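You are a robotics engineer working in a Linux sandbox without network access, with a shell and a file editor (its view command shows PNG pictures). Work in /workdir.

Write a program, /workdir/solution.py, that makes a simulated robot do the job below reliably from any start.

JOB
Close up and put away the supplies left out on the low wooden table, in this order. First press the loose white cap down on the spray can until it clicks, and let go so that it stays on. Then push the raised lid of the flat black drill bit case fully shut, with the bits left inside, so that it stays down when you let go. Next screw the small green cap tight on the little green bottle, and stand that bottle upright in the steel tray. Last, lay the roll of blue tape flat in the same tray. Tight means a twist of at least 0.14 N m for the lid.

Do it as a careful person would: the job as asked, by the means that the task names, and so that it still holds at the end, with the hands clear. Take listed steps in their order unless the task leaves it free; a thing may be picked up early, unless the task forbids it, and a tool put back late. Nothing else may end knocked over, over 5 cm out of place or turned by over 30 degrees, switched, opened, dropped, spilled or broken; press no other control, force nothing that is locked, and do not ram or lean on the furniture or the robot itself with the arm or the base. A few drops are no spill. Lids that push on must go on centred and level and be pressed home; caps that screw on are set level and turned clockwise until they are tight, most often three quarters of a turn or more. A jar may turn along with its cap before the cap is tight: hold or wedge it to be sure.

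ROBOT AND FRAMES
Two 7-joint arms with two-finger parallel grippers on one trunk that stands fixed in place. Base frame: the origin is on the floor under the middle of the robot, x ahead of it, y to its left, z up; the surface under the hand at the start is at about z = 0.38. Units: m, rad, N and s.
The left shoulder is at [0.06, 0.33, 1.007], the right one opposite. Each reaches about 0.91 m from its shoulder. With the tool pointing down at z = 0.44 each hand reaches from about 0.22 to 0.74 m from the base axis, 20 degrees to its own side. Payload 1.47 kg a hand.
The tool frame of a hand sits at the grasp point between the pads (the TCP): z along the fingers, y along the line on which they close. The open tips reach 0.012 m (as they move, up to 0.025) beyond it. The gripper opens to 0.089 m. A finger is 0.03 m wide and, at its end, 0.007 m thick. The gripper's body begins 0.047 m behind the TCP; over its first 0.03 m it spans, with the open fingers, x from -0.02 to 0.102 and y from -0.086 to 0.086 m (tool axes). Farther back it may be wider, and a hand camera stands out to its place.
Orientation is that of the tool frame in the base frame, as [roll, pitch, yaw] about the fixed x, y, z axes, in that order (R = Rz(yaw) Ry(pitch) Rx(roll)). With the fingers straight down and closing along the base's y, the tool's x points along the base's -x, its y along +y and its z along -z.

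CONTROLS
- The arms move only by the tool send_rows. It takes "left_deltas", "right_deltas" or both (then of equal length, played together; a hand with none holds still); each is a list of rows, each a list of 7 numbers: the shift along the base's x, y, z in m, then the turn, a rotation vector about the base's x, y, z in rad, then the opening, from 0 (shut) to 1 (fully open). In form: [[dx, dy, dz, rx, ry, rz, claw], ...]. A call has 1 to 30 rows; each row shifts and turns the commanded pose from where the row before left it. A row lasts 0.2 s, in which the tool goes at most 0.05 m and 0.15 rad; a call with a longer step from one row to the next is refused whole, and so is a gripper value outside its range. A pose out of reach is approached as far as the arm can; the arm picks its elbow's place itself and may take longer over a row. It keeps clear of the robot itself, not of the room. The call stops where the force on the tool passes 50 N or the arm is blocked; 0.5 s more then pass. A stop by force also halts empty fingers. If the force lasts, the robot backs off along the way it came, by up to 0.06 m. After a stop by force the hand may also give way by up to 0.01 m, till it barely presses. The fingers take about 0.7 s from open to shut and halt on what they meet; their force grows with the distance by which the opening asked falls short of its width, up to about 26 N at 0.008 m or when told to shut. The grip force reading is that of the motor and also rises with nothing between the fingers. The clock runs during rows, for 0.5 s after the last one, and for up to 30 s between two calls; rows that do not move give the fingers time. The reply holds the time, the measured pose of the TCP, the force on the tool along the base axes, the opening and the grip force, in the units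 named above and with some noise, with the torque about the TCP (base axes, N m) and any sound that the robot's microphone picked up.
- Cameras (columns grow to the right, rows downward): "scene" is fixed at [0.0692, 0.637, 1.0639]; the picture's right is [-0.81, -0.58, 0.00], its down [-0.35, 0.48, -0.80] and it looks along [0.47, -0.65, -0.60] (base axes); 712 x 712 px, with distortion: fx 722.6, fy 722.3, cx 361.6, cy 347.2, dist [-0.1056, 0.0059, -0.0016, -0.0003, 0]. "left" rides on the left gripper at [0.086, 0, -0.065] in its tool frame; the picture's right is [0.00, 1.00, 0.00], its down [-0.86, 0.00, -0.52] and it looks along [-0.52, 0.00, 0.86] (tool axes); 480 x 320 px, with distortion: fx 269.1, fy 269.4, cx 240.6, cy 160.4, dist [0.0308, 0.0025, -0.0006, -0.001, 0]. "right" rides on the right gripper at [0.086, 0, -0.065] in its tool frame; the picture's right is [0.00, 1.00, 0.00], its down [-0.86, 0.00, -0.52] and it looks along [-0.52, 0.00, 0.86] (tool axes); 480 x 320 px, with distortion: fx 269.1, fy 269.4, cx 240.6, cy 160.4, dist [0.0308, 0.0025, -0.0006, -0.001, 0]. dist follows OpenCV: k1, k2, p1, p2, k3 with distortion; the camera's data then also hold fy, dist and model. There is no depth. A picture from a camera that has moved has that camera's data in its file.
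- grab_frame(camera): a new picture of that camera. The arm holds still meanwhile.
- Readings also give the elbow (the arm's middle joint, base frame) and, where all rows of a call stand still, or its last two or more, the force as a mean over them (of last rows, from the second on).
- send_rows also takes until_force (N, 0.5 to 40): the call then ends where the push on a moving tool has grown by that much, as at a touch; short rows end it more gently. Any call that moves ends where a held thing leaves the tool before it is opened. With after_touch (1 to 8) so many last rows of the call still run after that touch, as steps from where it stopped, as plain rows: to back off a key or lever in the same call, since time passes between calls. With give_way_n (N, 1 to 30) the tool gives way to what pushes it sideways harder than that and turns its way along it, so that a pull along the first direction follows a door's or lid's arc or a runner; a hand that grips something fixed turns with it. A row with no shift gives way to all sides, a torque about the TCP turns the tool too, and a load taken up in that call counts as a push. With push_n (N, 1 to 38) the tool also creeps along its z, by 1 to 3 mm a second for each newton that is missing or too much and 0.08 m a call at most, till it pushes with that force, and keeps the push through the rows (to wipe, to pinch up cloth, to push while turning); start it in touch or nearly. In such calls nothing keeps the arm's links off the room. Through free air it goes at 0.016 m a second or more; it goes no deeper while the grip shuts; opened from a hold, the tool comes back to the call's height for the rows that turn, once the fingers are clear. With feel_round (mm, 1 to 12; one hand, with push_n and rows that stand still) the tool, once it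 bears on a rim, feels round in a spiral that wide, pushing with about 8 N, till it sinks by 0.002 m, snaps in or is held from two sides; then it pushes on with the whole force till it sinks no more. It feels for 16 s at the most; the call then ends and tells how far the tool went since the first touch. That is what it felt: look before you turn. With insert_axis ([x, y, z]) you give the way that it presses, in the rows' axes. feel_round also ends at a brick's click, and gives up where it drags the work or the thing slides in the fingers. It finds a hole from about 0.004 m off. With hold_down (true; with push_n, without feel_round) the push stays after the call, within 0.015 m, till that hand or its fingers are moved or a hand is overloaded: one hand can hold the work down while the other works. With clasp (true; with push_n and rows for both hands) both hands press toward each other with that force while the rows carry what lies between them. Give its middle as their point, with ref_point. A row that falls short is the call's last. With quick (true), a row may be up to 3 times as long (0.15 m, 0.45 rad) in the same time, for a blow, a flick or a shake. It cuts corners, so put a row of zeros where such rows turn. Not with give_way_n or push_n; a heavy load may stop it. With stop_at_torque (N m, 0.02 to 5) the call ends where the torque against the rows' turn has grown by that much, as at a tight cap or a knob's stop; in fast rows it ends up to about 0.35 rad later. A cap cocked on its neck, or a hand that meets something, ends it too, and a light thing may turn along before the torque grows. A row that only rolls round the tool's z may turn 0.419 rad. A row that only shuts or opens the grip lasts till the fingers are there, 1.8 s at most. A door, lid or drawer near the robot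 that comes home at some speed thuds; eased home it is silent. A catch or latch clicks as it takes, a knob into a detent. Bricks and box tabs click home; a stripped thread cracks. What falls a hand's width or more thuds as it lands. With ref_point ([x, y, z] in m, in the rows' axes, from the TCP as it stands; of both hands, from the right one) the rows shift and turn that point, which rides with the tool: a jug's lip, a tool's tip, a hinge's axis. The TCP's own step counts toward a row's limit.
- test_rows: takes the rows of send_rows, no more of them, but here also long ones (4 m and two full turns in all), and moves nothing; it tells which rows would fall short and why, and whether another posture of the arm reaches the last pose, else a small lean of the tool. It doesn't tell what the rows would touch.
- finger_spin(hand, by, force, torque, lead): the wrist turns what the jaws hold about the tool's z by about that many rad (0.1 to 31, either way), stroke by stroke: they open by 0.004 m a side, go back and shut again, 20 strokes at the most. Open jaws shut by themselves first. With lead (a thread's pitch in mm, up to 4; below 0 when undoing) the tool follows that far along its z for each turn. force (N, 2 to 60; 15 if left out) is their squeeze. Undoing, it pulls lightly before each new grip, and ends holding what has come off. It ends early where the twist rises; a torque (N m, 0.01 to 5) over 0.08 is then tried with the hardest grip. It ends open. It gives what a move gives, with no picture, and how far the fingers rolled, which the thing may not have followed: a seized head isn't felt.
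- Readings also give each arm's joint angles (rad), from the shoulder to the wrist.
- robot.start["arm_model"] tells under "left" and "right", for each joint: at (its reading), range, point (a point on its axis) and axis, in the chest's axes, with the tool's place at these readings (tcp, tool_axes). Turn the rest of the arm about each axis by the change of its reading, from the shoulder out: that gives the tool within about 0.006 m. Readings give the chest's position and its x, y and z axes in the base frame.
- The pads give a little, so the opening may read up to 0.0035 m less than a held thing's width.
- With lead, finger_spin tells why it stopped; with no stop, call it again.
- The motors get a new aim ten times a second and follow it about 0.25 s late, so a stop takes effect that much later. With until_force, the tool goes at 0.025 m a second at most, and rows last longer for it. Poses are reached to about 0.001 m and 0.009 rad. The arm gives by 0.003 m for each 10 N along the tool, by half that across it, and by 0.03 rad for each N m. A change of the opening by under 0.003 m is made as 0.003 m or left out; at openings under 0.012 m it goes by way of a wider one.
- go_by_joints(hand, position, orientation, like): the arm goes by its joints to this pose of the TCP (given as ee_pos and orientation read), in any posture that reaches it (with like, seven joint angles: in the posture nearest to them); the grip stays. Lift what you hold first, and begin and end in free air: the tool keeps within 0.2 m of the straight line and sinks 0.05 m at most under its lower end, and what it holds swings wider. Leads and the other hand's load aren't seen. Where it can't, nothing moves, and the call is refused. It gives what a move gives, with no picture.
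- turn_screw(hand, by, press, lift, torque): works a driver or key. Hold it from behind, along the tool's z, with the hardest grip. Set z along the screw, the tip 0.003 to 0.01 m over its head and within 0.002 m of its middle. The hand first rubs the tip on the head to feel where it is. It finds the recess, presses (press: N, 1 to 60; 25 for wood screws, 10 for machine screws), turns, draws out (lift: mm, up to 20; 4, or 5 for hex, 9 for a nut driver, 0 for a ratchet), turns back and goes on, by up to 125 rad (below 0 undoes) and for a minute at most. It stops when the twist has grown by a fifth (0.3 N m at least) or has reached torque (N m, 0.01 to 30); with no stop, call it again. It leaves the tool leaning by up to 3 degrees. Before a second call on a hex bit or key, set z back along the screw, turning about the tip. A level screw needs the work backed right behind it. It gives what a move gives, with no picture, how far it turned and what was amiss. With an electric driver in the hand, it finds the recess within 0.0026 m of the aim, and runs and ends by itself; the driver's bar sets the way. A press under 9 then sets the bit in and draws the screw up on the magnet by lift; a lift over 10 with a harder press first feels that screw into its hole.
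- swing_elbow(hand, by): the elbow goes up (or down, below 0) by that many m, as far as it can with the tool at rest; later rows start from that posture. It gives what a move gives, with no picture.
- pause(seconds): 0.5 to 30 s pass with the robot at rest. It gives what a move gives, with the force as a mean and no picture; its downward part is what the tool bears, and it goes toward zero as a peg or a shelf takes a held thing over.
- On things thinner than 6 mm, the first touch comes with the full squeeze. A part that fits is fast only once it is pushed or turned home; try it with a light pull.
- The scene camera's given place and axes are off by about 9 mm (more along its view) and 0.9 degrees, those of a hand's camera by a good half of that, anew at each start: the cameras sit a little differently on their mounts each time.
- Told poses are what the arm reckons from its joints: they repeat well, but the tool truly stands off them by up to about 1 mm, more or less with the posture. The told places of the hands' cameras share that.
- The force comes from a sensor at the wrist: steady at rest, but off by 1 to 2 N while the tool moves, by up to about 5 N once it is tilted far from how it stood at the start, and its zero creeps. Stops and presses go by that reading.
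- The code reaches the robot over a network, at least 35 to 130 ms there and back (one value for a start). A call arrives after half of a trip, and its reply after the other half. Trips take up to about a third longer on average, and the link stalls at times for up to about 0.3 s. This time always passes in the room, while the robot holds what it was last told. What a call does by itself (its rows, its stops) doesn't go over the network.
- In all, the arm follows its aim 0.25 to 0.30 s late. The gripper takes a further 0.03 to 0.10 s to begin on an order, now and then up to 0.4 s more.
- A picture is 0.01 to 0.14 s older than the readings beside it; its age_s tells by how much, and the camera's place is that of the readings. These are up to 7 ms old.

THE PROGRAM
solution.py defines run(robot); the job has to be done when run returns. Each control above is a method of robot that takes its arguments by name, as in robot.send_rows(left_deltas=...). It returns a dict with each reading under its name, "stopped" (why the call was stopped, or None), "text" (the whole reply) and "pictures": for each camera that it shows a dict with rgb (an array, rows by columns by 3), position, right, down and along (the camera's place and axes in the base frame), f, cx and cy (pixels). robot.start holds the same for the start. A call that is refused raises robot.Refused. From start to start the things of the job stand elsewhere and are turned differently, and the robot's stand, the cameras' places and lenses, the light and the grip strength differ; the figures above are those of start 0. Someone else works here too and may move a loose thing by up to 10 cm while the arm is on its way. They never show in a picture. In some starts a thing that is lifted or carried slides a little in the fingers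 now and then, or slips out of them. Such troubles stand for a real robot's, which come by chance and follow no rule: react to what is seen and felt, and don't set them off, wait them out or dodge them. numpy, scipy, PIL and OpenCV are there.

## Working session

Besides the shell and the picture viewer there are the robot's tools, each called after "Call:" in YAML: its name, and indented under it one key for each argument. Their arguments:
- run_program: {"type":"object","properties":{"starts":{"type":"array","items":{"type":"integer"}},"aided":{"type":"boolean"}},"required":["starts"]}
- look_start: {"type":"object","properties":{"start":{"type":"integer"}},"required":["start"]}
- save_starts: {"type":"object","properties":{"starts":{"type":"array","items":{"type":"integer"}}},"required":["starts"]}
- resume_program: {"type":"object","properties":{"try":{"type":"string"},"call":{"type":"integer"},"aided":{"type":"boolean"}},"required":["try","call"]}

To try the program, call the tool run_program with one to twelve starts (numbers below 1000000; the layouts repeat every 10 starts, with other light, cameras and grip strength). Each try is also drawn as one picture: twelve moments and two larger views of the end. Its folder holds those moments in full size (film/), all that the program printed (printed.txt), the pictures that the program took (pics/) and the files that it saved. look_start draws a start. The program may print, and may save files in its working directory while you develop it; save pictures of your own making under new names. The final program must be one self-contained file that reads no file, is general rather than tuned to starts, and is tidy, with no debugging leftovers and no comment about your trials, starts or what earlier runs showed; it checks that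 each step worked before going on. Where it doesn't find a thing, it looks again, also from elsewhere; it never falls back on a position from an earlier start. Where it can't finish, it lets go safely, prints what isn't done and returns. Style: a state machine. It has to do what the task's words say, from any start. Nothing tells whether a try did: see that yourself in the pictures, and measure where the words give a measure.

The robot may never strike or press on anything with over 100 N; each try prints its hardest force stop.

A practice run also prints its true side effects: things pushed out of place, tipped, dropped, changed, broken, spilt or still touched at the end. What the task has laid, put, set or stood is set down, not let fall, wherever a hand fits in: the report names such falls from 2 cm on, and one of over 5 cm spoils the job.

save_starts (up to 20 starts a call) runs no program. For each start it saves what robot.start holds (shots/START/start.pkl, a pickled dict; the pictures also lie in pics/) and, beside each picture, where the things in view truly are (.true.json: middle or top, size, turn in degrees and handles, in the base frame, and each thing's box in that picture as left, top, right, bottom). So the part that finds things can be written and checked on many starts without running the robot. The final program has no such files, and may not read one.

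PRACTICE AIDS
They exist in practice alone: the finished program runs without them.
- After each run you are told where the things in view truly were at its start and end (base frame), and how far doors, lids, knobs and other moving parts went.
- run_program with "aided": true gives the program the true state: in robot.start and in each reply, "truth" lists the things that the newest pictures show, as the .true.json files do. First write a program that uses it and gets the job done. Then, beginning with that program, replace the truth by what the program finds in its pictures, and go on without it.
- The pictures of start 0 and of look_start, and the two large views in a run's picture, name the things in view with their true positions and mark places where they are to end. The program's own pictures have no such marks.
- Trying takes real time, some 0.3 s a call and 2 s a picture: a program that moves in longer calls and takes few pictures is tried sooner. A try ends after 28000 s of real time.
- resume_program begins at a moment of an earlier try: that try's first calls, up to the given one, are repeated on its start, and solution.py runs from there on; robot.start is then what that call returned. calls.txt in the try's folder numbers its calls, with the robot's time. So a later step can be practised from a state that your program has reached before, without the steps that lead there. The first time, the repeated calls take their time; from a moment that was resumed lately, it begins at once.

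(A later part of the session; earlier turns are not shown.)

```bash
cd /workdir/dev; sed -n 420,810p parts/d_job.py
```

```text
        roomy = np.minimum(self.room.free_radius(spots, [name]) - RADIUS[name], 0.04)
        return spots[np.argsort(apart(spots, near) - 8 * roomy)[:count]]

    def easy_spots(self, name, arms):
        """Free places at which each of these arms can take a thing from straight above."""
        spots = self.free_spots(name, np.mean([arm.home for arm in arms], 0), 60)
        load = grasp_of(name, 0.0, self.things[name].closed)
        cost = [max(self.table_options(arm, load, spot)[0][0] for arm in arms) for spot in spots]
        return spots[np.argsort(cost)[:6]]

    # -------------------------------------------------- states

    def survey(self):
        self.look_round()
        if ONLY_SURVEY: return State.END  #DEV
        return self.next_step()

    def can_options(self, arm, load):
        paths = self.placings(arm, load, self.things[CAN].at + CAP_SEAT[CAN] * UP, 0.06)
        return self.options(arm, paths, FULL, [CAN], load=load)

    def fetch_white_cap(self):
        self.fetch(WHITE_CAP, self.can_options)
        return State.FIT_WHITE_CAP

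    def put_on(self, arm, body, plan, clearance, settle):
        """Lowers the cap in hand till it sits on its can or bottle; `settle` helps it if it stays too high."""
        name = arm.load.name
        for _ in range(3):
            _, path = self.approach(body, plan)
            seat = TABLE + CAP_SEAT[body]
            if self.lower(arm, np.append(self.things[body].at[:2], seat), path[0, 3], clearance, body):
                if settle(arm.foot[2] - seat):
                    return
            arm.go(moved(arm.aim, up=max(0.0, path[0, 2] - arm.aim[2])))
        raise Setback(f'the {name} does not come down on the {body}')

    def fit_white_cap(self):
        """Sets the cap on the can, presses it till it snaps, lets go and sees that it stays."""
        arm = next(arm for arm in self.arms if arm.load)
        self.put_on(arm, CAN, lambda: self.can_options(arm, arm.load), 0.04, lambda height: abs(height) < 0.009)
        self.felt_shut[CAN] = self.press(arm, 17.0, 0.014)
        arm.grip(FULL)
        self.things[CAN].closed = True
        arm.go(moved(arm.aim, up=0.07))
        if not self.sight.find(CAN, [self.sight.look(arm)]) or not self.things[CAN].closed:
            self.felt_shut[CAN] = False
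            raise Setback('the white cap did not stay on the can')
        return self.next_step()

    def press(self, arm, force, depth):
        """Presses down by steps till it snaps or the force is reached, and eases off. Returns whether it snapped."""
        rest, start = arm.read('contact_force')[2], arm.aim[2]
        while not self.link.snapped and start - arm.aim[2] < depth and arm.read('contact_force')[2] - rest < force:
            arm.nudge(up=-0.002)
        snapped = self.link.snapped
        arm.nudge(up=max(arm.pose[2] - arm.aim[2], 0.0), rows=2)
        return snapped

    def press_white_cap(self):
        """Presses home, with shut fingers, a cap that is on the can but was not heard to snap."""
        top = CAP_SEAT[CAN] + HEIGHT[WHITE_CAP]

        def plan():
            options = []
            for arm, tilt in itertools.product(self.arms, TILTS):
                tips = pose_of(self.things[CAN].at + UP * (top + 0.015 * np.sin(tilt)), yaws_of(arm.side), tilt)
                tips = moved(drawn_back(tips, tip_length(0.0)), 0.012 * np.sign(tilt) * heading(tips[:, 3]))
                options += self.options(arm, descent(tips, 0.05, 0.0), FULL, [CAN])
            return options

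        arm, path = self.approach(CAN, plan)
        arm.grip(0.0)
        if arm.feel(moved(path[-1], up=-0.006)):
            snapped = self.press(arm, 30.0, 0.024)
            self.felt_shut[CAN] = snapped or arm.pose[2] - path[-1, 2] < 0.0015
        arm.go(path[0])
        arm.grip(FULL)
        if not self.felt_shut[CAN]:
            raise Setback('the white cap does not go home')
        return self.next_step()

    def lid_options(self):
        """Paths that begin over the case, come down behind its lid and sweep the lid shut."""
        case, options = self.things[CASE], []
        back = heading(case.yaw)
        angles = np.radians([90, 90, 90, 70, 50, 30, 15, 0])[:, None]
        lid = case.at + CASE_SIZE[0] * back + (CASE_SIZE[2] + 0.005) * UP
        lid = lid + 0.044 * (np.sin(angles) * UP - np.cos(angles) * back) + (0.012 + 0.004 * np.sin(angles)) * back
        lid[:2] += (0.018 - 0.056 * min(np.cos(case.lid), 0.0)) * back
        lid[0] += 0.06 * UP
        lid[-1] = lid[-2] * [1, 1, 0] + (TABLE + 0.0255) * UP
        for arm, tilt, aside in itertools.product(self.arms, TILTS[:4], (-0.035, 0.0, 0.035)):
            yaws = yaws_of(arm.side)[:, None]
            sweep = pose_of(lid + aside * heading(case.yaw + np.pi / 2) + 0.015 * np.sin(tilt) * UP, yaws, tilt)
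            sweep = drawn_back(sweep, tip_length(0.0))
            above = drawn_back(pose_of(case.at + CASE_SIZE[2] * UP, yaws, tilt), 0.135)
            extra = 0.5 * np.abs(np.sin(yaws[:, 0] - case.yaw)) + 15 * abs(aside)
            extra += self.room.cost(arm.side, above, FULL, [CASE])
            paths = np.concatenate([above, (above + sweep[:, :1]) / 2, sweep], 1)
            options += self.options(arm, paths, 0.0, [CASE], extra)
        return options

    def shut_case(self):
        """Sweeps the lid over, presses it down, and checks it by its height and by sight."""
        arm, (above, _, over, behind, *arc, shut) = self.approach(CASE, self.lid_options)
        arm.grip(0.0)
        arm.go(over)
        if arm.feel(behind):
            arm.go(over)
            raise Setback('something is in the way behind the lid')
        arm.feel(*arc, force=8.0)
        touched = arm.feel(moved(shut, up=-0.006))
        if touched:
            self.press(arm, 10.0, 0.012)
        self.felt_shut[CASE] = touched and -0.004 < arm.pose[2] - shut[2] < 0.002
        arm.go(moved(arm.aim, up=0.06), above)
        arm.grip(FULL)
        if not (self.sight.find(CASE, [self.sight.look(arm)]) and self.things[CASE].closed and self.felt_shut[CASE]):
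            raise Setback('the lid of the case is not down')
        return self.next_step()

    def holds(self, spots, margin, worst=np.inf):
        """Yields spots, and paths to them, at which the right hand can hold the bottle while the left one screws."""
        rows = np.array([[*spot, bearing('right', spot) + off_line, tilt] for spot in spots
                         for off_line in np.arange(-0.9, -0.25, 0.075) for tilt in (0.87, 0.96)])
        spot, yaw, tilt = rows[:, :3], rows[:, 3], rows[:, 4]
        cost = 4 * np.abs(apart(spot, SHOULDER['right']) - 0.54)
        cost += np.abs(yaw - bearing('right', spot) + 0.5) + 4 * (0.96 - tilt)
        cost += self.room.cost('right', hold_path(spot, yaw, tilt), FULL, [BOTTLE])
        cost += self.room.cost('left', screw_path(spot, yaw), 0.04, [BOTTLE, GREEN_CAP, 'right'])
        if GREEN_CAP in self.things:
            cost += 60 * np.clip(0.12 - apart(spot, self.things[GREEN_CAP].at), 0, None)
        cost += sum(10 * (apart(spot, other) < 0.03) for other in self.awkward)
        for i in np.argsort(cost)[:300]:
            if cost[i] >= worst:
                return
            hold = hold_path(spot[i], yaw[i], tilt[i])
            joints = self.hold_posture(spot[i], hold, margin)
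            if joints is not None:
                print('    hold', rows[i], 'cost %.2f' % cost[i], 'rank', (cost < cost[i]).sum(), joints.round(1))  #DEV
                yield spot[i], hold, joints

    def hold_posture(self, spot, hold, margin):
        """The right arm's joints at the start of a hold that leaves the left arm room to screw, or None."""
        left, right = self.arms
        aside, strokes = aside_of(hold), screw_path(spot, hold[-1, 3])
        ready = [left.home, self.room.parking['left'], moved(aside, up=0.13), aside]
        trail, screwer = left.trail(left.chain.straight(left.home), ready, self.room)
        if trail is not None:
            joints = left.chain.swung(trail[-1], aside, ELBOW_OUT)
            _, screwer = left.trail(joints, [aside, moved(strokes[0], up=0.06), *strokes], self.room)
        for third in () if screwer is None else HOLDER_ELBOWS:
            trail, holder = right.trail(right.chain.slanted(hold[0], third), hold, self.room)
            if trail is not None and min(right.chain.margins(trail).min(), trail[:, 5].min()) > margin:
                gap = min(link_gap(screwer, holder[-1]).min(), right.gap_by_joints(trail[0], self.room))
                if gap > 0.02 + margin / 15:
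                    return trail[0]
        return None

    def spot_to_hold(self, spots, margin=0.22, worst=np.inf):
        """The best of these spots at which the bottle can be held in more than one way, or None."""
        ways = collections.Counter()
        for spot, _, _ in self.holds(spots, margin, worst):
            ways[tuple(spot)] += 1
            if ways[tuple(spot)] == 2:
                return tuple(spot)
        return None

    def stage_bottle(self):
        """Brings bottle and cap to where the two hands can work on them."""
        closed = self.things[BOTTLE].closed
        if not closed:
            paths = self.placings(self.left, grasp_of(GREEN_CAP, 0.0), self.things[GREEN_CAP].at, 0.07)
            if self.room.cost('left', paths, 0.05, [GREEN_CAP]).min() > 8:
                self.shift(GREEN_CAP, self.easy_spots(GREEN_CAP, [self.left]))
        if self.room.in_tray(BOTTLE) or not self.spot_to_hold([self.things[BOTTLE].at], worst=5.0):
            self.shift(BOTTLE, self.new_spot_to_hold())
        return State.HOLD_BOTTLE if closed else State.FETCH_GREEN_CAP

    def new_spot_to_hold(self):
        for spacing, margin in ((0.02, 0.22), (0.012, 0.22), (0.012, 0.13)):
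            spots = self.room.spots(spacing)
            spot = self.spot_to_hold(spots[self.room.free_radius(spots, [BOTTLE]) > RADIUS[BOTTLE] + 0.015], margin)
            if spot:
                return np.array(spot)
        raise Setback('there is no room to hold the bottle')

    def fetch_green_cap(self):
        self.take(GREEN_CAP, lambda arm, load: [(0.0, arm, arm.home[None])], [self.left], [0.0])
        return State.HOLD_BOTTLE

    def hold_bottle(self):
        """Takes the standing bottle by its body with the right hand, and gets the left one ready to screw."""
        arm, bottle = self.right, self.things[BOTTLE]
        self.unwind(*self.arms)
        self.park(self.left)
        _, path, joints = next(itertools.chain(self.holds([bottle.at], 0.2), self.holds([bottle.at], 0.08)), [None] * 3)
        self.awkward.append(bottle.at)
        if path is None:
            raise Setback('the bottle cannot be held where it stands')
        arm.take_up(path[0], joints)
        self.hold = path
        for pose in self.hold[1:3]:
            arm.go(pose)
            if not self.sight.confirm(BOTTLE, self.sight.look(arm), 0.012):
                raise Setback('the bottle is not where it stood')
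            self.things[BOTTLE] = bottle
        if arm.feel(*self.hold[3:], force=5.0):
            raise Setback('the holding hand met something')
        arm.settle(self.hold[-1])
        if abs(arm.grip(0.0) - 2 * RADIUS[BOTTLE]) > 0.005:
            raise Setback('the bottle is not between the fingers')
        self.awkward.pop()
        self.sight.faint.add(BOTTLE)
        if not self.travel(self.left, [aside_of(self.hold)]):
            raise Setback('the screwing hand cannot get ready')
        self.left.swing(ELBOW_OUT)
        return State.SEAT_GREEN_CAP if self.left.load else State.TIGHTEN

    def let_bottle_go(self):
        left, right = self.arms
        if left.pose[2] < 0.7 and self.travel(left, [aside_of(self.hold)]):
            left.swing(ELBOW_UP)
        self.park(left)
        path, self.hold = self.hold, None
        self.sight.faint.discard(BOTTLE)
        right.grip(FULL)
        right.go(*[pose for pose in path[-2::-1] if pose[2] > right.pose[2]])
        right.straighten()
        self.unwind(left)

    def neck_options(self):
        return [(0.0, self.left, screw_path(self.things[BOTTLE].at, self.hold[-1, 3]))]

    def seat_green_cap(self):
        """Lowers the cap on the neck; where it lands on the rim, it feels round till it sinks."""
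        def settle(height):
            if 0.004 < height < 0.014:
                arm.nudge(rows=2, push_n=8, feel_round=4)
            return abs(arm.foot[2] - TABLE - CAP_SEAT[BOTTLE]) < 0.004

        arm = self.left
        self.put_on(arm, BOTTLE, self.neck_options, 0.02, settle)
        self.things[BOTTLE].at = np.append(arm.foot[:2], TABLE)
        self.things[BOTTLE].closed, self.felt_shut[BOTTLE], self.screwed = True, False, 0.0
        arm.grip(0.04)
        return State.TIGHTEN

    def tighten(self):
        """Turns the cap clockwise, stroke by stroke, till the wrist feels the twist of a tight cap."""
        arm = self.left
        path = screw_path(self.things[BOTTLE].at, self.hold[-1, 3])
        if apart(arm.pose, path[0]) > 0.01:
            _, path = self.approach(BOTTLE, self.neck_options)
            arm.grip(0.04)
        start, twist = path[1], 0.0
        for _ in range(14):
            sunk = 0.0025 * min(self.screwed / 4.7, 1.0)
            arm.settle(moved(start, up=-0.0005 - sunk))
            rest = arm.read('torque')[2]
            if abs(arm.grip(0.0) - 2 * RADIUS[GREEN_CAP]) > 0.003:
                raise Setback('the green cap is not between the fingers')
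            stopped = twist > 0.08 or arm.nudge(-0.0004, -2 * STROKE, 8, stop_at_torque=0.13)
            twist = arm.read('torque')[2] - rest
            while (stopped or twist > 0.08) and twist < TIGHT and start[3] - arm.pose[3] < 2 * STROKE + 0.1:
                arm.nudge(yaw=-0.04)
                twist = arm.read('torque')[2] - rest
            self.screwed += start[3] - arm.pose[3]
            print('    screwed %.2f twist %.2f holder %.2f' % (self.screwed, twist, self.right.read('torque')[2]))  #DEV
            arm.grip(0.04)
            if twist >= TIGHT:
                break
        else:
            raise Setback('the green cap does not get tight')
        if self.screwed < 2.5:
            raise Setback('the green cap is cocked')
        self.felt_shut[BOTTLE] = True
        arm.go(moved(arm.aim, up=0.07))
        self.let_bottle_go()
        return self.next_step()

    def tray_points(self, name):
        """Places on the tray's floor for a thing, clear of the walls and of what lies there."""
        tray = self.things[TRAY]
        x, y = np.subtract(TRAY_FLOOR[:2], RADIUS[name] + 0.005)
        inward = np.arange(4 if name == TAPE else 1) * 0.004
        across = np.linspace(-y, y, 5) if name == TAPE else [-y / 2, 0.0, y / 2]
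        local = grid(np.outer([-1, 1], np.subtract(x, inward)).ravel(), across, [TRAY_FLOOR[2]])
        return tray.at + local @ turned(tray.yaw).T

    def tray_options(self, arm, load, points, extra):
        paths = self.placings(arm, load, points, 0.04)
        return self.options(arm, paths, load.release, (), np.repeat(extra, len(paths) // len(points)), load)

    def room_for_tape(self, point):
        """What it would cost to lay the tape in the tray with the bottle standing on this point."""
        bottle = self.things.get(BOTTLE)
        self.things[BOTTLE] = Thing(BOTTLE, point, closed=True)
        points = self.tray_points(TAPE)
        points = points[apart(points, point) > 0.06]
        load, extra = grasp_of(TAPE, 0.0), np.zeros(len(points))
        cost = min(self.tray_options(arm, load, points, extra)[0][0] for arm in self.arms)
        self.things.pop(BOTTLE)
        if bottle:
            self.things[BOTTLE] = bottle
        return min(cost, 50.0)

    def stow(self, name):
        """Takes a thing and sets it on the tray's floor, on another place if something is in the way."""
        def choices():
            points = self.tray_points(name)
            if name == TAPE:
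                points = points[apart(points, self.things[BOTTLE].at) > 0.055]
                if not (len(points) and self.room.in_tray(BOTTLE)):
                    raise Setback('the tray is not where it stood')
            extra = np.array([0.0 if name == TAPE else self.room_for_tape(point) for point in points])
            return points, extra + sum(30 * np.exp(-apart(points, point) / 0.008) for point in blocked)

        blocked = []
        places = choices()
        arm = self.fetch(name, lambda arm, load: self.tray_options(arm, load, *places))
        for _ in range(3):
            _, path = self.approach(TRAY, lambda: self.tray_options(arm, arm.load, *choices()))
            if self.set_down(arm, path, TRAY):
                if not self.room.in_tray(name):
                    raise Setback(f'the {name} is not in the tray')
                return self.next_step()
            blocked.append(arm.foot)
        raise Setback(f'the {name} does not come down on the floor of the tray')

    def stow_bottle(self):
        return self.stow(BOTTLE)

    def stow_tape(self):
        room_left = (apart(self.tray_points(TAPE), self.things[BOTTLE].at) > 0.06).any()
        return self.stow(TAPE) if room_left else State.STOW_BOTTLE

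    def check(self):
        """Looks over the whole table once more, with the hands clear of it."""
        self.unwind()
        self.look_round()
        if self.open_steps():
            raise Setback(self.open_steps()[0][1])
        print('the job is done')
        return State.END

    def free_hands(self):
        """Lets go of the bottle, sets down what is held, and parks both hands open."""
        for arm in self.arms:
            if not arm.load and not (arm is self.right and self.hold is not None):
                arm.grip(max(arm.width, arm.read('opening') + 0.012))
        if self.hold is not None:
            self.let_bottle_go()
        for arm in self.arms:
            if arm.load:
                self.set_on_table(arm, self.free_spots(arm.load.name, [max(arm.pose[0], 0.42), arm.pose[1]]))
        for arm in self.arms:
            self.park(arm)
            arm.grip(FULL)

    def recover(self):
        self.free_hands()
        return State.SURVEY

    def let_down_here(self):
        """Lowers what is still in a hand straight down till something bears it, and lets go."""
        for arm in self.arms:
            if arm.load and arm.feel(moved(arm.aim, up=TABLE - 0.01 - arm.foot[2]), force=3.0):
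                arm.grip(arm.load.release)
                arm.go(moved(arm.aim, up=0.08))

    def give_up(self):
        for letting_go in (self.free_hands, self.let_down_here):
            try:
                letting_go()
            except TROUBLES as setback:
                print(f'  setback: {setback}')
        for _, words in self.open_steps():
            print(f'not done: {words}')
        return State.END


def run(robot):
    Job(robot).run()
```

```bash
cd /workdir/dev; cat parts/b_vision.py; cat mk1.sh mk.sh sum.sh; ls; grep -l "unwind" ../runs/04[1-9]*/log.txt | wc -l; grep -h "(note)" ../runs/04[1-9]*/log.txt | sort | uniq -c
```

```text
# ---------------------------------------------------------------- sight

# What a fit has to score where the thing was last seen. Elsewhere it needs STRANGE more;
# a thing that has been missed though it stayed put is hard to make out, and needs FAINT less.
LEAST_SCORE = {TRAY: 0.42, CAN: 0.27, BOTTLE: 0.36, CASE: 0.44, TAPE: 0.48, GREEN_CAP: 0.42, WHITE_CAP: 0.3}
STRANGE, FAINT = 0.07, 0.1
BODY_OF = {WHITE_CAP: CAN, GREEN_CAP: BOTTLE}
LID_ANGLES = (0.0, 0.25, 0.6, 1.0, 1.4, 1.75, 2.05)
SLIDING = np.diag([0.01, 0.01, 0, 0, 0, 0.1])[[0, 1, 5]]


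def states_of(thing):
    """The thing open and closed, as far as it can be either."""
    if thing.name == CASE:
        return [replace(thing, lid=lid, closed=lid == 0) for lid in LID_ANGLES]
    return [replace(thing, closed=closed) for closed in ((False, True) if thing.name in CAP_SEAT else (False,))]


def held_as_seen(view, pivot, resting):
    """The load of a view as it truly lies, or None.

    While it rests on the table its height is known. Once it is lifted it slides up or down
    between the pads far more easily than forth or back, and only the bottle is long enough to swing.
    """
    held, matcher = view.load, Matcher([view], [], held=True)
    ahead, across, _ = turned(held.yaw).T
    long = held.name == BOTTLE
    spread = [0.002, 0.002, 0.0] if resting else [0.0015 if long else 0.0002, 0.0005, 0.004]
    freedom = np.vstack([np.pad(np.diag(spread) @ [ahead, across, UP], ((0, 0), (0, 3))),
                         0.02 * (long and not resting) * np.append(np.cross(across, held.at - pivot), across)])
    slides = grid(np.arange(-0.008, 0.0081, 0.002), [0.0] if resting else np.arange(-0.02, 0.0141, 0.002)) @ [ahead, UP]

    def doubt(slide):
        return (10 if long or resting else 30) * np.abs(slide @ ahead) + 2 * np.abs(slide @ UP)

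    likely = np.argsort(doubt(slides) - matcher.scores(held, slides, COARSE, 80))[:5]
    fits = [matcher.refined(replace(held, at=held.at + slide), freedom) for slide in [0.0, *slides[likely]]]
    best = max(fits, key=lambda fit: matcher.score(fit) - doubt(fit.at - held.at))
    best.score = matcher.score(best)  #DEV
    return best if matcher.score(best) > 0.2 else None


class Sight:
    """Takes pictures with the hands' cameras and keeps what the room knows up to date."""

    def __init__(self, robot, room):
        self.robot, self.room, self.things = robot, room, room.things
        self.mounts = {side: np.zeros(6) for side in SHOULDER}
        self.missed, self.faint, self.suspects = set(), set(), {}

    def look(self, arm, resting=False):
        """A new view from this hand. If it holds something, that is measured again too."""
        reply = self.robot.grab_frame(camera=arm.side)
        fingers = finger_corners(arm.pose[:3], arm.axes, arm.read('opening'))
        view = View(reply['pictures'][arm.side], self.mounts[arm.side], fingers, arm.load and arm.load.held(arm))
        record(self, arm, reply)  #DEV
        if arm.load:
            self.inspect_load(arm, view, resting)
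        return view

    def find_wall(self, views):
        self.room.wall = wall_line(views)
        if not self.room.wall:
            raise Setback('the back edge of the table is not to be seen')

    def places(self, middle, reach, step):
        """Points of the table top round a middle."""
        offsets = np.arange(-(reach // step), reach // step + 1) * step
        places = grid(middle[0] + offsets, middle[1] + offsets, [TABLE])
        depth = self.room.wall[1] - places @ heading(self.room.wall[0])
        on_table = (depth > 0) & (depth < TABLE_DEPTH + 0.02) & (places[:, 0] > 0.18)
        return places[on_table & (apart(places, middle) < reach)]

    def locate(self, name, views, middle, reach, was=None, shut=False):
        """The best fit of a thing within reach of a place, and by how much it scores over the least.

        With `was`, the thing is taken to be turned much like that; with `shut`, to be closed unless it is plainly open.
        """
        matcher = Matcher(views, [thing for thing in self.things.values() if thing.name not in (name, TRAY)])
        distance = min(view.eye[2] for view in views) - TABLE - HEIGHT.get(name, 0) / 2
        step = (0.017 if name in (CASE, TRAY) else 0.014) * max(distance, 0.08)
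        yaws = {TRAY: np.arange(20) * np.pi / 20, CASE: np.arange(24) * np.pi / 12}.get(name, [0.0])
        if was and len(yaws) > 1:
            yaws = was.yaw + np.array([-0.1, 0.0, 0.1])
        states = states_of(Thing(name, np.zeros(3)))[::5 if name == CASE else 1]
        places = self.places(middle, reach, step)
        if name != TRAY and TRAY in self.things:
            places = places[self.room.free_radius(places, [name, TRAY]) > RADIUS.get(name, CASE_SIZE[0]) - 0.012]
            places[:, 2] += TRAY_FLOOR[2] * self.room.over_tray(places)
        variants = [replace(state, yaw=yaw) for state in states for yaw in yaws]
        guesses = matcher.guesses(variants, places, step, 3 if was else 6) + ([was] if was else [])
        if not guesses:
            return None, -1.0
        freedom = SLIDING[:3 if len(yaws) > 1 else 2]
        best = max((matcher.refined(guess, freedom) for guess in guesses), key=matcher.score)
        flips = (0.0, np.pi) if name == CASE else (0.0,)
        fits = [matcher.refined(replace(state, yaw=wrap(state.yaw + flip)), freedom)
                for flip in flips for state in states_of(best)]
        best = max(fits, key=lambda fit: matcher.evidence(fit) * (1.15 if shut and fit.closed else 1.0))
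        report(self, views, best, [matcher.score(best)] + [matcher.evidence(fit) / (abs(matcher.evidence(best)) + 1) for fit in fits if len(fits) > 1], reach)  #DEV
        return best, matcher.score(best) - LEAST_SCORE[name] + (FAINT * (name in self.faint) if was else -STRANGE)

    def note(self, thing):
        """Keeps where a thing is. The tray keeps the nearer of its two like turns; a cap lying about is not on."""
        if thing.name == TRAY and TRAY in self.things:
            thing.yaw = self.things[TRAY].yaw + wrap(2 * (thing.yaw - self.things[TRAY].yaw)) / 2
        self.things[thing.name] = thing
        for cap, body in BODY_OF.items():
            if cap in self.things and body in self.things:
                self.things[body].closed = False

    def accept(self, name, thing, margin):
        """Keeps a new fit of a known thing if it is good enough. Returns whether it was."""
        if margin < 0:
            self.missed.add(name)
            return False
        if name in self.missed and apart(thing.at, self.things[name].at) < 0.004:
            self.faint.add(name)
        self.missed.discard(name)
        self.note(thing)
        return True

    def confirm(self, name, view, within=0.006):
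        """Whether a thing is still where it was, give or take a little; its place is made more exact."""
        was = self.things[name]
        thing, margin = self.locate(name, [view], was.at, within + 0.002, was)
        return apart(thing.at, was.at) < within and self.accept(name, replace(was, at=thing.at, yaw=thing.yaw), margin)

    def find(self, name, views, anywhere=False, expected=False):
        """Looks for a thing where it was and then all round there. Returns whether it was found.

        A thing is expected where the hand has just left it; there a faint likeness will do.
        """
        was = self.things[name]
        thing, margin = self.locate(name, views, was.at, 0.012, was)
        fits = [(thing, margin + FAINT * expected)]
        if anywhere or margin < STRANGE + FAINT * (name in self.faint):
            fits.append(self.locate(name, views, was.at, 0.15))
        return self.accept(name, *max(fits, key=lambda fit: fit[1]))

    def survey(self, views):
        """Finds everything on the table anew. A cap that is nowhere else has to be seen on its can or bottle.

        A faint likeness will do for a thing that was known, or was suspected in other views, at the same place.
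        """
        first = not self.room.footprints
        if first:
            calibrate(views, self.room.wall)
            self.room.wall = wall_line(views) or self.room.wall
        before, self.suspects, missing = {**self.suspects, **self.things}, {}, []
        for name in set(self.things) - {TRAY}:
            del self.things[name]
        for name in LEAST_SCORE:
            body = self.things.get(BODY_OF.get(name))
            capped = body is not None and body.closed
            if capped and self.room.felt_shut[body.name]:
                continue
            thing, margin = self.locate(name, views, (0.45, 0.0), 0.65, shut=self.room.felt_shut[name])
            again = thing and name in before and apart(thing.at, before[name].at) < 0.005
            if margin > (0.15 if capped else -STRANGE - FAINT if again else 0.0):
                self.note(thing)
            elif not capped:
                missing.append(name)
                self.suspects.update({name: thing} if thing else {})
        if missing:
            raise Setback(f'the {missing[0]} is not to be seen')
        if first:
            self.room.footprints = [thing.at for thing in self.things.values()]
            self.room.bolts = self.bolts(views)

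    def bolts(self, views):
        """Stretches of the tray's long wall (both ends, in its frame) where small parts break up the edges."""
        tray, along = self.things[TRAY], np.arange(-0.048, 0.0481, 0.002)
        local = np.array([[grid(along, [side * y], [0.012]) for y in (0.042, 0.024)] for side in (-1, 1)])
        rough, seen = 0.0, 1e-6
        for view in views:
            pixels = view.project(tray.at + local @ turned(tray.yaw).T)
            grey, clear = sample(view.tints, pixels)[..., 0], sample(view.clear, pixels).min(-1, keepdims=True)
            rough, seen = rough + clear * np.tanh(np.abs(np.gradient(grey, axis=-1)) / 0.1), seen + clear
        excess = cv2.blur(-np.diff(rough / seen, axis=1)[:, 0], (7, 1))
        side = np.clip(excess, 0, None).sum(1).argmax()
        found = np.pad(excess[side] > max(0.5 * excess.max(), 0.1), 1)
        print('    bolts', np.clip(excess, 0, None).sum(1), local[side, 0, np.flatnonzero(np.diff(found)).reshape(-1, 2) - [0, 1], 0].tolist())  #DEV
        return local[side, 0, np.flatnonzero(np.diff(found)).reshape(-1, 2) - [0, 1]]

    def inspect_load(self, arm, view, resting):
        """Measures how the load lies in the hand."""
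        held = held_as_seen(view, arm.pose[:3], resting)
        report_load(self, arm, view, held)  #DEV
        if held:
            arm.load.foot = (held.at - arm.pose[:3]) @ arm.axes
            if abs((held.axis - view.load.axis) @ heading(held.yaw)) > 0.035:
                arm.load.level = arm.pose[4] + np.arcsin(held.axis @ heading(held.yaw))
            view.load = held
# mock on listed seeds
OMP_NUM_THREADS=1 python3 - "$@" <<'PY' 2>&1 | sed -E 's/ -?[0-9]+\.[0-9]+(r[0-9]+)?//g; s/setback \(note\) swing dev//; s/-?[0-9.]+,,\]//g' | cut -c1-260
import sys,subprocess
subprocess.run('python3 mock.py 0 0',shell=True)
import mock
from multiprocessing import Pool
with Pool(2) as p:
    for r in p.imap(mock.one,[int(x) for x in sys.argv[1:]]): print(r,flush=True)
PY
# mock summary: only runs with something to report
OMP_NUM_THREADS=1 python3 mock.py $1 $2 > /tmp/mk_$1_$2.out 2>&1
grep -c DONE /tmp/mk_$1_$2.out
sed -E 's/ -?[0-9]+\.[0-9]+(r[0-9]+)?//g; s/setback \(note\) swing dev//; s/-?[0-9.]+,,\]//g' /tmp/mk_$1_$2.out | grep -E "FAIL|setback|Error" | cut -c1-220 | head -40
for d in /workdir/runs/$1_start*; do echo "== $(basename $d)"; grep -n "setback\|not done\|MOVED\|is done\|unseen\|leant\|FALLEN\|height off" $d/log.txt | cut -c1-220; done
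__pycache__
build.sh
ds.py
ed.py
emu.py
fi.py
final_045.py
geo.py
hold_map.py
kin.py
lay.py
lib.py
log.sh
mk.sh
mk1.sh
mock.py
mont.py
parts
rp.py
see.sh
showhold.py
stats.py
sum.sh
t1.py
t10.py
t11.py
t12.py
t13.py
t14.py
t15.py
t16.py
t17.py
t18.py
t2.py
t20.py
t21.py
t22.py
t23.py
t24.py
t25.py
t26.py
t3.py
t4.py
t5.py
t6.py
t7.py
t8.py
t9.py
v0.py
v1.py
v10.py
v11.py
v12.py
v13.py
v14.py
v15.py
v16.py
v17.py
v18.py
v19.py
v2.py
v20.py
v21.py
v22.py
v23.py
v24.py
v25.py
v26.py
v27.py
v3.py
v4.py
v5.py
v6.py
v7.py
v8.py
v9.py
vs.py
wd.py
5
      1   setback (note) SHIFTED bottle [ 0.4552 -0.1177  0.38  ] [ 0.4021 -0.1351  0.38  ]
      1   setback (note) SHIFTED bottle [ 0.4675 -0.116   0.38  ] [ 0.5102 -0.1665  0.38  ]
      1   setback (note) SHIFTED bottle [ 0.4812 -0.1214  0.38  ] [ 0.4077 -0.1757  0.38  ]
      1   setback (note) SHIFTED bottle [0.444  0.0817 0.38  ] [0.448 0.035 0.38 ]
      1   setback (note) SHIFTED bottle [0.4562 0.0052 0.38  ] [ 0.5099 -0.0288  0.38  ]
      1   setback (note) SHIFTED bottle [0.5688 0.1163 0.38  ] [0.5945 0.0299 0.38  ]
      1   setback (note) SHIFTED bottle [0.5759 0.0434 0.38  ] [ 0.6443 -0.0011  0.38  ]
      1   setback (note) SHIFTED bottle [0.6565 0.1602 0.38  ] [0.6632 0.1238 0.38  ]
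      1   setback (note) SHIFTED bottle [0.6855 0.0799 0.38  ] [0.6106 0.1262 0.38  ]
      1   setback (note) SHIFTED bottle [0.6994 0.1688 0.38  ] [0.6469 0.1803 0.38  ]
      1   setback (note) SHIFTED bottle [0.71   0.2586 0.38  ] [0.6741 0.1945 0.38  ]
      1   setback (note) SHIFTED bottle [0.7202 0.1872 0.38  ] [0.7288 0.2703 0.38  ]
      1   setback (note) SHIFTED bottle [0.7248 0.1657 0.38  ] [0.6887 0.1961 0.38  ]
      1   setback (note) SHIFTED drill bit case [0.5093 0.1099 0.38  ] [0.5657 0.0752 0.38  ]
      1   setback (note) SHIFTED drill bit case [0.51   0.0094 0.38  ] [ 0.5375 -0.0101  0.38  ]
      1   setback (note) SHIFTED drill bit case [0.51   0.1099 0.38  ] [0.5304 0.0504 0.38  ]
      1   setback (note) SHIFTED drill bit case [0.51 0.01 0.38] [ 0.4743 -0.0315  0.38  ]
      1   setback (note) SHIFTED drill bit case [0.5103 0.06   0.38  ] [0.5846 0.009  0.38  ]
      1   setback (note) SHIFTED drill bit case [0.5106 0.0105 0.38  ] [0.5638 0.0654 0.38  ]
      1   setback (note) SHIFTED green cap [0.5694 0.2503 0.38  ] [0.4976 0.282  0.38  ]
      1   setback (note) SHIFTED green cap [0.5695 0.2491 0.38  ] [0.4812 0.2945 0.38  ]
      1   setback (note) SHIFTED green cap [0.5697 0.3495 0.38  ] [0.5683 0.3164 0.38  ]
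      1   setback (note) SHIFTED green cap [0.5701 0.2497 0.38  ] [0.5815 0.1981 0.38  ]
      1   setback (note) SHIFTED green cap [0.5701 0.3004 0.38  ] [0.5745 0.3444 0.38  ]
      1   setback (note) SHIFTED green cap [0.5701 0.3506 0.38  ] [0.6236 0.3722 0.38  ]
      1   setback (note) SHIFTED green cap [0.5704 0.3001 0.38  ] [0.5409 0.3739 0.38  ]
      1   setback (note) SHIFTED green cap [0.6196 0.2999 0.38  ] [0.6309 0.2303 0.38  ]
      1   setback (note) SHIFTED spray can [ 0.3359 -0.2522  0.38  ] [ 0.2675 -0.2727  0.38  ]
      1   setback (note) SHIFTED spray can [ 0.3834 -0.3948  0.38  ] [ 0.3747 -0.3468  0.38  ]
      1   setback (note) SHIFTED spray can [ 0.568  -0.1357  0.38  ] [ 0.5137 -0.1011  0.38  ]
      1   setback (note) SHIFTED tape [0.4092 0.1363 0.38  ] [0.4637 0.1901 0.38  ]
      1   setback (note) SHIFTED tape [0.4294 0.2197 0.38  ] [0.4233 0.2709 0.38  ]
      1   setback (note) SHIFTED tape [0.4294 0.2202 0.38  ] [0.4597 0.2338 0.38  ]
      1   setback (note) SHIFTED tape [0.4298 0.1696 0.38  ] [0.4258 0.2098 0.38  ]
      1   setback (note) SHIFTED tape [0.4298 0.1699 0.38  ] [0.3975 0.1745 0.38  ]
      1   setback (note) SHIFTED tray [ 0.4162 -0.0849  0.38  ] [ 0.3214 -0.0593  0.38  ]
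      1   setback (note) SHIFTED tray [0.373 0.085 0.38 ] [ 0.4121 -0.0032  0.38  ]
      1   setback (note) SHIFTED tray [0.4046 0.0115 0.38  ] [0.3799 0.0661 0.38  ]
      1   setback (note) SHIFTED white cap [ 0.2787 -0.0698  0.38  ] [ 0.2606 -0.0977  0.38  ]
      1   setback (note) SHIFTED white cap [ 0.2788 -0.1725  0.38  ] [ 0.265  -0.2161  0.38  ]
      1   setback (note) SHIFTED white cap [ 0.2792 -0.121   0.38  ] [ 0.2844 -0.1558  0.38  ]
      1   setback (note) SHIFTED white cap [ 0.2812 -0.1703  0.38  ] [ 0.2772 -0.2224  0.38  ]
      1   setback (note) SHIFTED white cap [ 0.3293 -0.1204  0.38  ] [ 0.3607 -0.1423  0.38  ]
      1   setback (note) relay tape
      4   setback (note) relay white cap
      2   setback (note) unwind place for the spray can
      2   setback (note) unwind spray can
      1   setback (note) unwind tape
      8   setback (note) unwind white cap
```

```bash
cd /workdir/dev; cat mock.py; grep -n -A12 "^fetch white cap" ../runs/04[1-9]_start*0/log.txt | grep -E "try|fetch" | cut -c1-150; grep -B14 "unwind spray can" ../runs/04[1-9]*/log.txt | cut -c1-170 | head -40
```

```text
"""kinematic mock for planner tests"""
import numpy as np, pickle, sys, io, contextlib, copy, time, importlib.util, os
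from scipy.spatial.transform import Rotation as Rot
sys.path.insert(0,'/workdir/dev')
src=''.join(open('/workdir/dev/parts/'+f).read() for f in('a_head.py','b_truth.py','c_motion.py','d_job.py','z_dev.py')).replace("pickle.dump(self.shots, open('shots.pkl', 'wb'))","pass")
open('/tmp/mocksol.py','w').write(src) if __name__=='__main__' else None
sys.path.insert(0,'/tmp'); import mocksol as S
from ds import load
A=-0.579; n=np.array([np.cos(A),np.sin(A)]); t=np.array([-n[1],n[0]])
LAY=[load(k) for k in range(10)]
LAY=[(T,{s['cam']:s['pose'] for s in Sh if s['tag']=='start'}) for Sh,T in LAY]
SIZE={'spray can':(.033,.179),'wcap':(.033,.051),'empty oil bottle':(.022,.128),'gcap':(.014,.016),'insulating tape':(.031,.019)}
class Refused(Exception): pass
def layout(seed):
    rng=np.random.default_rng(seed); T,poses=copy.deepcopy(LAY[seed%10])
    if seed<10: return T,poses
    piv=np.array(T['drill bit case lid']['pivot'][:2]); wall=0.614+(piv-[0.538,0.06])@n
    def put(nm,s,d): T[nm]['centre'][:2]=list(n*(wall-d)+t*(piv@t+s))
    def ok():
        r=S.Room(); sg=S.Sight.__new__(S.Sight); sg.room=r; sg.T={}; sg.first=False; sg.rng=np.random.default_rng(0); sg.note(list(T.values())); sg.survey([])
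        for nm in (S.CAN,S.WHITE_CAP,S.BOTTLE,S.GREEN_CAP,S.TAPE):
            p=r.things[nm].at
            if r.free_radius(p[None],[nm])[0]<S.RADIUS[nm]+0.015: return False
            if not(0.055<wall-p[:2]@n<0.40 and (p[:2]-piv)@t<0.23): return False
        tr=r.things[S.TRAY]; pts=tr.at+S.grid([-.08,-.04,0,.04,.08],[-.055,0,.055],[0])@S.turned(tr.yaw).T
        return r.free_radius(pts,[S.TRAY]).min()>-0.012 and min(b.distance(pts+[0,0,.01]).min() for b in S.blocks_of(r.things[S.CASE]))>0.01 and 0.1<wall-tr.at[:2]@n<0.40
    T0=copy.deepcopy(T)
    while True:
        T.update(copy.deepcopy(T0))
        if seed%20<10:
            put('spray can',rng.uniform(-.43,-.03),rng.uniform(.06,.21)); put('empty oil bottle',rng.uniform(.03,.23),rng.uniform(.06,.17))
            put('insulating tape',rng.uniform(-.08,.06),rng.uniform(.29,.39)); put('parts tray',rng.uniform(-.23,-.1),rng.uniform(.19,.39)); T['parts tray']['yaw']=rng.uniform(-180,180)
        else:
            nm=rng.choice(list(SIZE)+['parts tray']); a=rng.uniform(0,6.28); T[nm]['centre'][:2]=list(np.array(T[nm]['centre'][:2])+rng.uniform(.04,.1)*np.array([np.cos(a),np.sin(a)]))
        with contextlib.redirect_stdout(io.StringIO()):
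            if ok(): return T,poses
def restand(T,seed):
    rng=np.random.default_rng(seed+77); c=np.array(T['drill bit case']['centre'][:2])
    for _ in range(999):
        new=np.array([rng.choice([.46,.51,.56,.61]),rng.choice(np.arange(-.24,.27,.05))]); d=new-c
        P=np.array([T[k]['centre'][:2] for k in list(SIZE)+['parts tray','drill bit case']])+d
        if .57<.604+(new-[.51,.06])@n and P[:,0].min()>.25 and np.minimum(*(np.linalg.norm(P-[.06,y],axis=1) for y in(.33,-.33))).max()<.71: break
    else: d=np.zeros(2)
    for v in T.values():
        for k in('centre','pivot'):
            if v.get(k): v[k]=[*(np.array(v[k][:2])+d),v[k][2]]
    wall=.604+(c+d-[.51,.06])@n; st={}
    for h,lo,hi in(('left',[-.18,.13],[.13,.28]),('right',[-.17,-.29],[.04,-.17])):
        while True:
            p=c+d+rng.uniform(lo,hi)
            if wall-p@n>.07 and np.linalg.norm(p-S.SHOULDER[h][:2])<.7: break
        st[h]=np.array([*p,rng.uniform(.69,.8)])
    return d,st
class Mock:
    Refused=Refused
    def __init__(s,seed):
        s.T,poses=layout(seed); s.cmd={h:[np.array(poses[h][0]),poses[h][1]] for h in('left','right')}; s.open={h:.0888 for h in s.cmd}; s.held={h:None for h in s.cmd}; s.t=0; s.calls=0
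        s.model=pickle.load(open(f'/workdir/shots/{seed%10}/start.pkl','rb'))['arm_model']; s.chain={h:S.Chain(h,s.model[h],[0,0,1.007]) for h in s.cmd}; s.q={h:s.chain[h].rest.copy() for h in s.cmd}; s.cmd={h:[s.chain[h].tcp,np.diag([-1,1,-1.])] for h in s.cmd}
        s.cap0=LAY[seed%10][0]['gcap']['centre']; s.scoot=(9,0); s.armgap=9
        s.d=np.zeros(2)
        if seed>=1000:
            s.d,st=restand(s.T,seed); s.cap0=np.array(s.cap0[:2])+s.d
            for h,c in s.chain.items():
                for p in np.linspace(s.cmd[h][0],st[h],40).tolist()+[st[h]]*5: s.q[h]=s.q[h]+c.step(s.q[h],np.array([*p,0,0]))
                s.cmd[h][0]=st[h]
        s.thread=0; s.twist=0; s.F={h:0 for h in s.cmd}; s.pen={h:0 for h in s.cmd}; s.snapped=False
        s.start=s.reply(); s.start['truth']=s.truth(); s.start['pictures']={}; s.start['arm_model']=s.model; s.start['chest position']=[0,0,1.007]
    def truth(s): return copy.deepcopy(list(s.T.values()))
    def reply(s,text='',stopped=None):
        r=dict(text=text,stopped=stopped,time=round(s.t,1))
        for h,(p,R) in s.cmd.items():
            r.update({h+'_ee_pos':(p+[0,0,s.pen[h]]).round(4).tolist(),h+'_orientation':Rot.from_matrix(R).as_euler('xyz').round(3).tolist(),h+'_contact_force':[0,0,s.pen[h]*1700],h+'_torque':[0,0,s.twist],h+'_opening':s.open[h],h+'_joint angles':s.q[h].round(3).tolist()})
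        return r
    def grab_frame(s,camera): return dict(pictures={camera:None},truth=s.truth())
    def go_by_joints(s,hand,position,orientation,like):
        c=s.chain[hand]; P=np.array([c.forward(q)[0] for q in np.linspace(s.q[hand],like,15)]); line=np.linspace(P[0],P[-1],40)
        dev=np.linalg.norm(P[:,None]-line,axis=-1).min(1).max(); sink=min(P[0,2],P[-1,2])-P[:,2].min(); print('  BYJ %.3f %.3f'%(dev,sink))
        assert np.linalg.norm(P[-1]-position)<.003 and np.abs(c.forward(np.array(like))[1]-Rot.from_euler('xyz',orientation).as_matrix()).max()<.01
        if dev>0.19 or sink>0.045: print('  setback (note) joints dev %.3f sink %.3f'%(dev,sink))
        s.q[hand]=np.array(like); s.cmd[hand]=[np.array(position),Rot.from_euler('xyz',orientation).as_matrix()]; s.t+=2; return s.reply()
    def test_rows(s,**k): return dict(text='ok')
    def foot(s,nm): return np.array([*s.T[nm]['centre'][:2],s.T[nm]['foot_top_z'][0]])
    def setfoot(s,nm,f):
        H=SIZE[nm][1]; s.T[nm]['centre']=[f[0],f[1],f[2]+H/2]; s.T[nm]['foot_top_z']=[f[2],f[2]+H]
    def support(s,nm,f):
        if nm=='wcap' and S.apart(f,s.foot('spray can'))<.01: return .527
        if nm=='gcap' and S.apart(f,s.foot('empty oil bottle'))<.01: return .498
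        return .384 if S.apart(f,s.T['parts tray']['centre'])<.06 else .38
    def send_rows(s,until_force=None,stop_at_torque=None,push_n=None,feel_round=None,**k):
        (key,rows),=k.items(); h=key[:-7]; s.calls+=1; s.t+=.5; text=''
        for r in rows:
            assert np.linalg.norm(r[:3])<=.05 and np.linalg.norm(r[3:6])<=.15 and 0<=r[6]<=1,r
            s.t+=.2; p,R=s.cmd[h]; p=p+r[:3]; R=Rot.from_rotvec(r[3:6]).as_matrix()@R; s.cmd[h]=[p,R]; w=r[6]*.0888
            c=s.chain[h]
            for fr in (.25,.33,.5,1,1):
                x,Q,P,A=c.forward(s.q[h]); e=np.append(p-x,.3*Rot.from_matrix(R@Q.T).as_rotvec())*fr; J=np.hstack([np.cross(A,x-P),.3*A])
                s.q[h]=s.q[h]+J@np.linalg.solve(J.T@J+1e-4*np.eye(6),e)
            if h=='left':
                cap=s.cap0; L=c.links(s.q[h]); g=S.Block(np.array([cap[0]-.22,cap[1]+.31+.3,.41]),(.13,.3,.41)).distance(L).min()-.052
                if g<s.scoot[0]: s.scoot=(g,s.t)
            if s.held['right'] and s.held['right'][0]=='empty oil bottle' and h=='left':
                s.armgap=min(s.armgap,S.link_gap(c.links(s.q[h]),s.chain['right'].links(s.q['right'])))
            if c.margins(s.q[h]).min()<0 and s.t>12: print('  LIMIT setback',h,s.q[h]); s.q[h]=np.clip(s.q[h],*c.limits)
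            if s.held[h] and w>s.open[h]: s.held[h]=None; s.twist=0
            if not s.held[h]:
                s.open[h]=w
                if w==0:
                    for nm,(rad,H) in SIZE.items():
                        f=s.foot(nm); tip=p+.018*R[:,2]
                        if S.apart(tip,f)<.012 and f[2]<tip[2]<f[2]+H:
                            s.held[h]=(nm,(f-p)@R); s.open[h]=.022 if nm=='empty oil bottle' and tip[2]-f[2]>.1 else 2*rad
                            if nm=='empty oil bottle' and tip[2]-f[2]>.1 and s.thread>0: s.open[h]=.028
                            if nm=='empty oil bottle' or nm=='gcap' and s.thread>0 and s.held['right']: 
                                if s.thread>0 and h=='left' and s.held['right']: continue
                            if nm=='gcap' and s.thread>0 and (h=='right' or not s.held['right']): s.held[h]=('empty oil bottle',(s.foot('empty oil bottle')-p)@R)
                    if s.held['right'] and h=='left' and S.apart(p,s.foot('gcap'))<.005 and s.foot('gcap')[2]>.49: s.held[h]=('gcap',(s.foot('gcap')-p)@R); s.open[h]=.028
            pen=0
            if s.held[h]:
                nm,off=s.held[h]; f=p+R@off; z=s.support(nm,f); pen=max(0,z-f[2]); f[2]+=pen
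                if nm=='gcap' and z>.49 and f[2]<.5 and r[5]<-.02:
                    s.thread-=r[5]; s.twist=max(0,(s.thread-4.1)*.4); pen=0
                    if stop_at_torque and s.twist>stop_at_torque: return s.reply('stopped','torque')
                if nm=='empty oil bottle' and s.thread>0: s.setfoot('gcap',f+[0,0,.116])
                s.setfoot(nm,f)
                if nm=='wcap' and z>.5 and pen>.007 and not s.snapped: s.snapped=True; text='heard: snap'
            elif w==0 and S.apart(p,s.T['drill bit case']['centre'])<.065:
                low=p[2]+.0243*R[2,2]-.015*abs(R[2,0]); pen=max(0,.4055-low)
                if pen: s.T['drill bit case lid']['now']=0
            s.pen[h]=pen
            if pen and until_force: s.cmd[h][0]=p+[0,0,pen]; s.pen[h]=0; return s.reply('stopped',"row's line")
        return s.reply(text)
_rec=S.Job.recover
def rec(self):
    if self.setbacks>1: raise Refused('too many')
    return _rec(self)
S.Job.recover=rec
def one(seed):
    o=io.StringIO(); t0=time.process_time()
    with contextlib.redirect_stdout(o):
        m=Mock(seed)
        try: S.run(m)
        except BaseException:
            import traceback; print(traceback.format_exc())
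    txt=o.getvalue(); open(f'/tmp/mock{seed}.txt','w').write(txt)
    L=txt.split('\n'); costs=[]
    return f"{seed} case={(100*np.array(m.T['drill bit case']['centre'][:2])).round().astype(int).tolist()} {'DONE' if 'job is done' in txt else 'FAIL'} t={m.t:.0f} scoot={1000*m.scoot[0]:.0f}@{m.scoot[1]:.0f} arms={1000*m.armgap:.0f} calls={m.calls} cpu={time.process_time()-t0:.0f} {' '.join(costs)} "+' | '.join(l.strip() for l in L if 'setback' in l)[:200]+(txt[-500:] if 'Traceback' in txt else '')
if __name__=='__main__':
    from multiprocessing import Pool
    with Pool(2) as p:
        for r in p.imap(one,range(int(sys.argv[1]),int(sys.argv[2]))): print(r,flush=True)
../runs/041_start110/log.txt:58:fetch white cap
../runs/041_start110/log.txt-64-    try right cost 1.45 [ 0.2801 -0.1711  0.418  -2.7     0.3   ]
../runs/042_start120/log.txt:55:fetch white cap
../runs/042_start120/log.txt-61-    try right cost 1.28 [ 0.2789 -0.1705  0.418  -2.55    0.15  ]
../runs/043_start130/log.txt:55:fetch white cap
../runs/043_start130/log.txt-61-    try right cost 1.27 [ 0.2806 -0.1702  0.418  -2.55    0.15  ]
../runs/044_start140/log.txt:224:fetch white cap
../runs/044_start140/log.txt-234-    try right cost 1.85 [ 0.2809 -0.1702  0.418  -0.45    0.    ]
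../runs/047_start170/log.txt:242:fetch white cap
../runs/047_start170/log.txt-253-    try right cost 1.52 [ 0.2799 -0.1694  0.418  -1.8     0.15  ]
../runs/048_start180/log.txt:55:fetch white cap
../runs/048_start180/log.txt-61-    try right cost 1.31 [ 0.2795 -0.1707  0.418  -2.55    0.15  ]
../runs/049_start300/log.txt:58:fetch white cap
../runs/049_start300/log.txt-59-    try right cost 1.45 [ 0.2781 -0.1709  0.418  -2.7     0.3   ]
../runs/049_start300/log.txt:208:fetch white cap
../runs/049_start300/log.txt:272:fetch white cap
../runs/049_start300/log.txt:342:fetch white cap
../runs/049_start300/log.txt:516:fetch white cap
../runs/046_start144/log.txt-    SEE tape reach 0.65 [0.4302 0.1691 0.38  ]   [0.87] err [ 0.2 -0.9]
../runs/046_start144/log.txt-    SEE green cap reach 0.65 [0.5702 0.2994 0.38  ]   [0.78] err [ 0.2 -0.6]
../runs/046_start144/log.txt-    SEE white cap reach 0.65 [ 0.2799 -0.1215  0.38  ]   [0.6] err [-0.1 -1.5]
../runs/046_start144/log.txt-    bolts [13.6429  0.1418] [[-0.02399999999999998, 0.006000000000000047], [0.024000000000000063, 0.04400000000000008]]
../runs/046_start144/log.txt-      grasp right 0.15 cost 2.60 yaws -0.15 -0.3 None
../runs/046_start144/log.txt-      grasp right 0.3 cost 1.64 yaws -0.3 -0.3 None
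../runs/046_start144/log.txt-    l 79.4 [0.3913, 0.3979, 0.7813] yaw 0.76 tilt 0.01 F [-0.1, -0.2, -0.3] Tz -0.01 o 0.0888 q [-0.3, -0.0, 0.1, 2.7, 0.0, 0.4, -2.6]
../runs/046_start144/log.txt-    try right cost 5.64 [ 0.5683 -0.1358  0.52   -0.3     0.3   ]
../runs/046_start144/log.txt-    try right cost 5.71 [ 0.5683 -0.1358  0.52   -0.75    0.3   ]
../runs/046_start144/log.txt-    try right cost 6.60 [ 0.5683 -0.1358  0.52   -0.15    0.15  ]
../runs/046_start144/log.txt-    try right cost 6.64 [ 0.5683 -0.1358  0.52   -1.05    0.15  ]
../runs/046_start144/log.txt-    try right cost 6.67 [ 0.5683 -0.1358  0.52   -0.6     0.15  ]
../runs/046_start144/log.txt-    try right cost 7.43 [ 0.5683 -0.1358  0.52   -1.2     0.3   ]
../runs/046_start144/log.txt-    try right cost 10.92 [ 0.5683 -0.1358  0.52    0.15    0.3   ]
../runs/046_start144/log.txt:  setback (note) unwind spray can
--
../runs/049_start300/log.txt-    HELD white cap 0.48 [-0.4  0.4  0. ] lean 0.00 
../runs/049_start300/log.txt-    r 98.6 [0.2784, -0.1721, 0.4428] yaw -2.70 tilt 0.30 F [0.2, 0.0, -0.3] Tz -0.02 o 0.0587 q [0.5, 1.3, 0.0, 2.2, -0.5, 0.0, 0.5]
../runs/049_start300/log.txt-    look 14
../runs/049_start300/log.txt-    HELD white cap 0.45 [ 0.2  0.1 -0.4] lean 0.00 
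../runs/049_start300/log.txt-fit white cap
../runs/049_start300/log.txt-    try right cost 0.67 [ 0.3809 -0.3977  0.5661 -0.9     0.3   ]
../runs/049_start300/log.txt-    try right cost 0.80 [ 0.381  -0.3975  0.5661 -1.35    0.3   ]
../runs/049_start300/log.txt-    try right cost 0.86 [ 0.381  -0.398   0.5661 -0.45    0.3   ]
../runs/049_start300/log.txt-    try right cost 1.17 [ 0.3811 -0.3982  0.5661  0.      0.3   ]
../runs/049_start300/log.txt-    try right cost 1.48 [ 0.3812 -0.3972  0.5661 -1.8     0.3   ]
../runs/049_start300/log.txt-    try right cost 3.03 [ 0.3817 -0.3972  0.5661 -2.7     0.3   ]
../runs/049_start300/log.txt-    try right cost 3.15 [ 0.3817 -0.3984  0.5661 -5.4     0.3   ]
../runs/049_start300/log.txt-    try right cost 3.37 [ 0.382  -0.3982  0.5661 -4.8     0.3   ]
../runs/049_start300/log.txt-    try right cost 4.17 [ 0.3815 -0.3971  0.5661 -2.25    0.3   ]
../runs/049_start300/log.txt:  setback (note) unwind spray can
```

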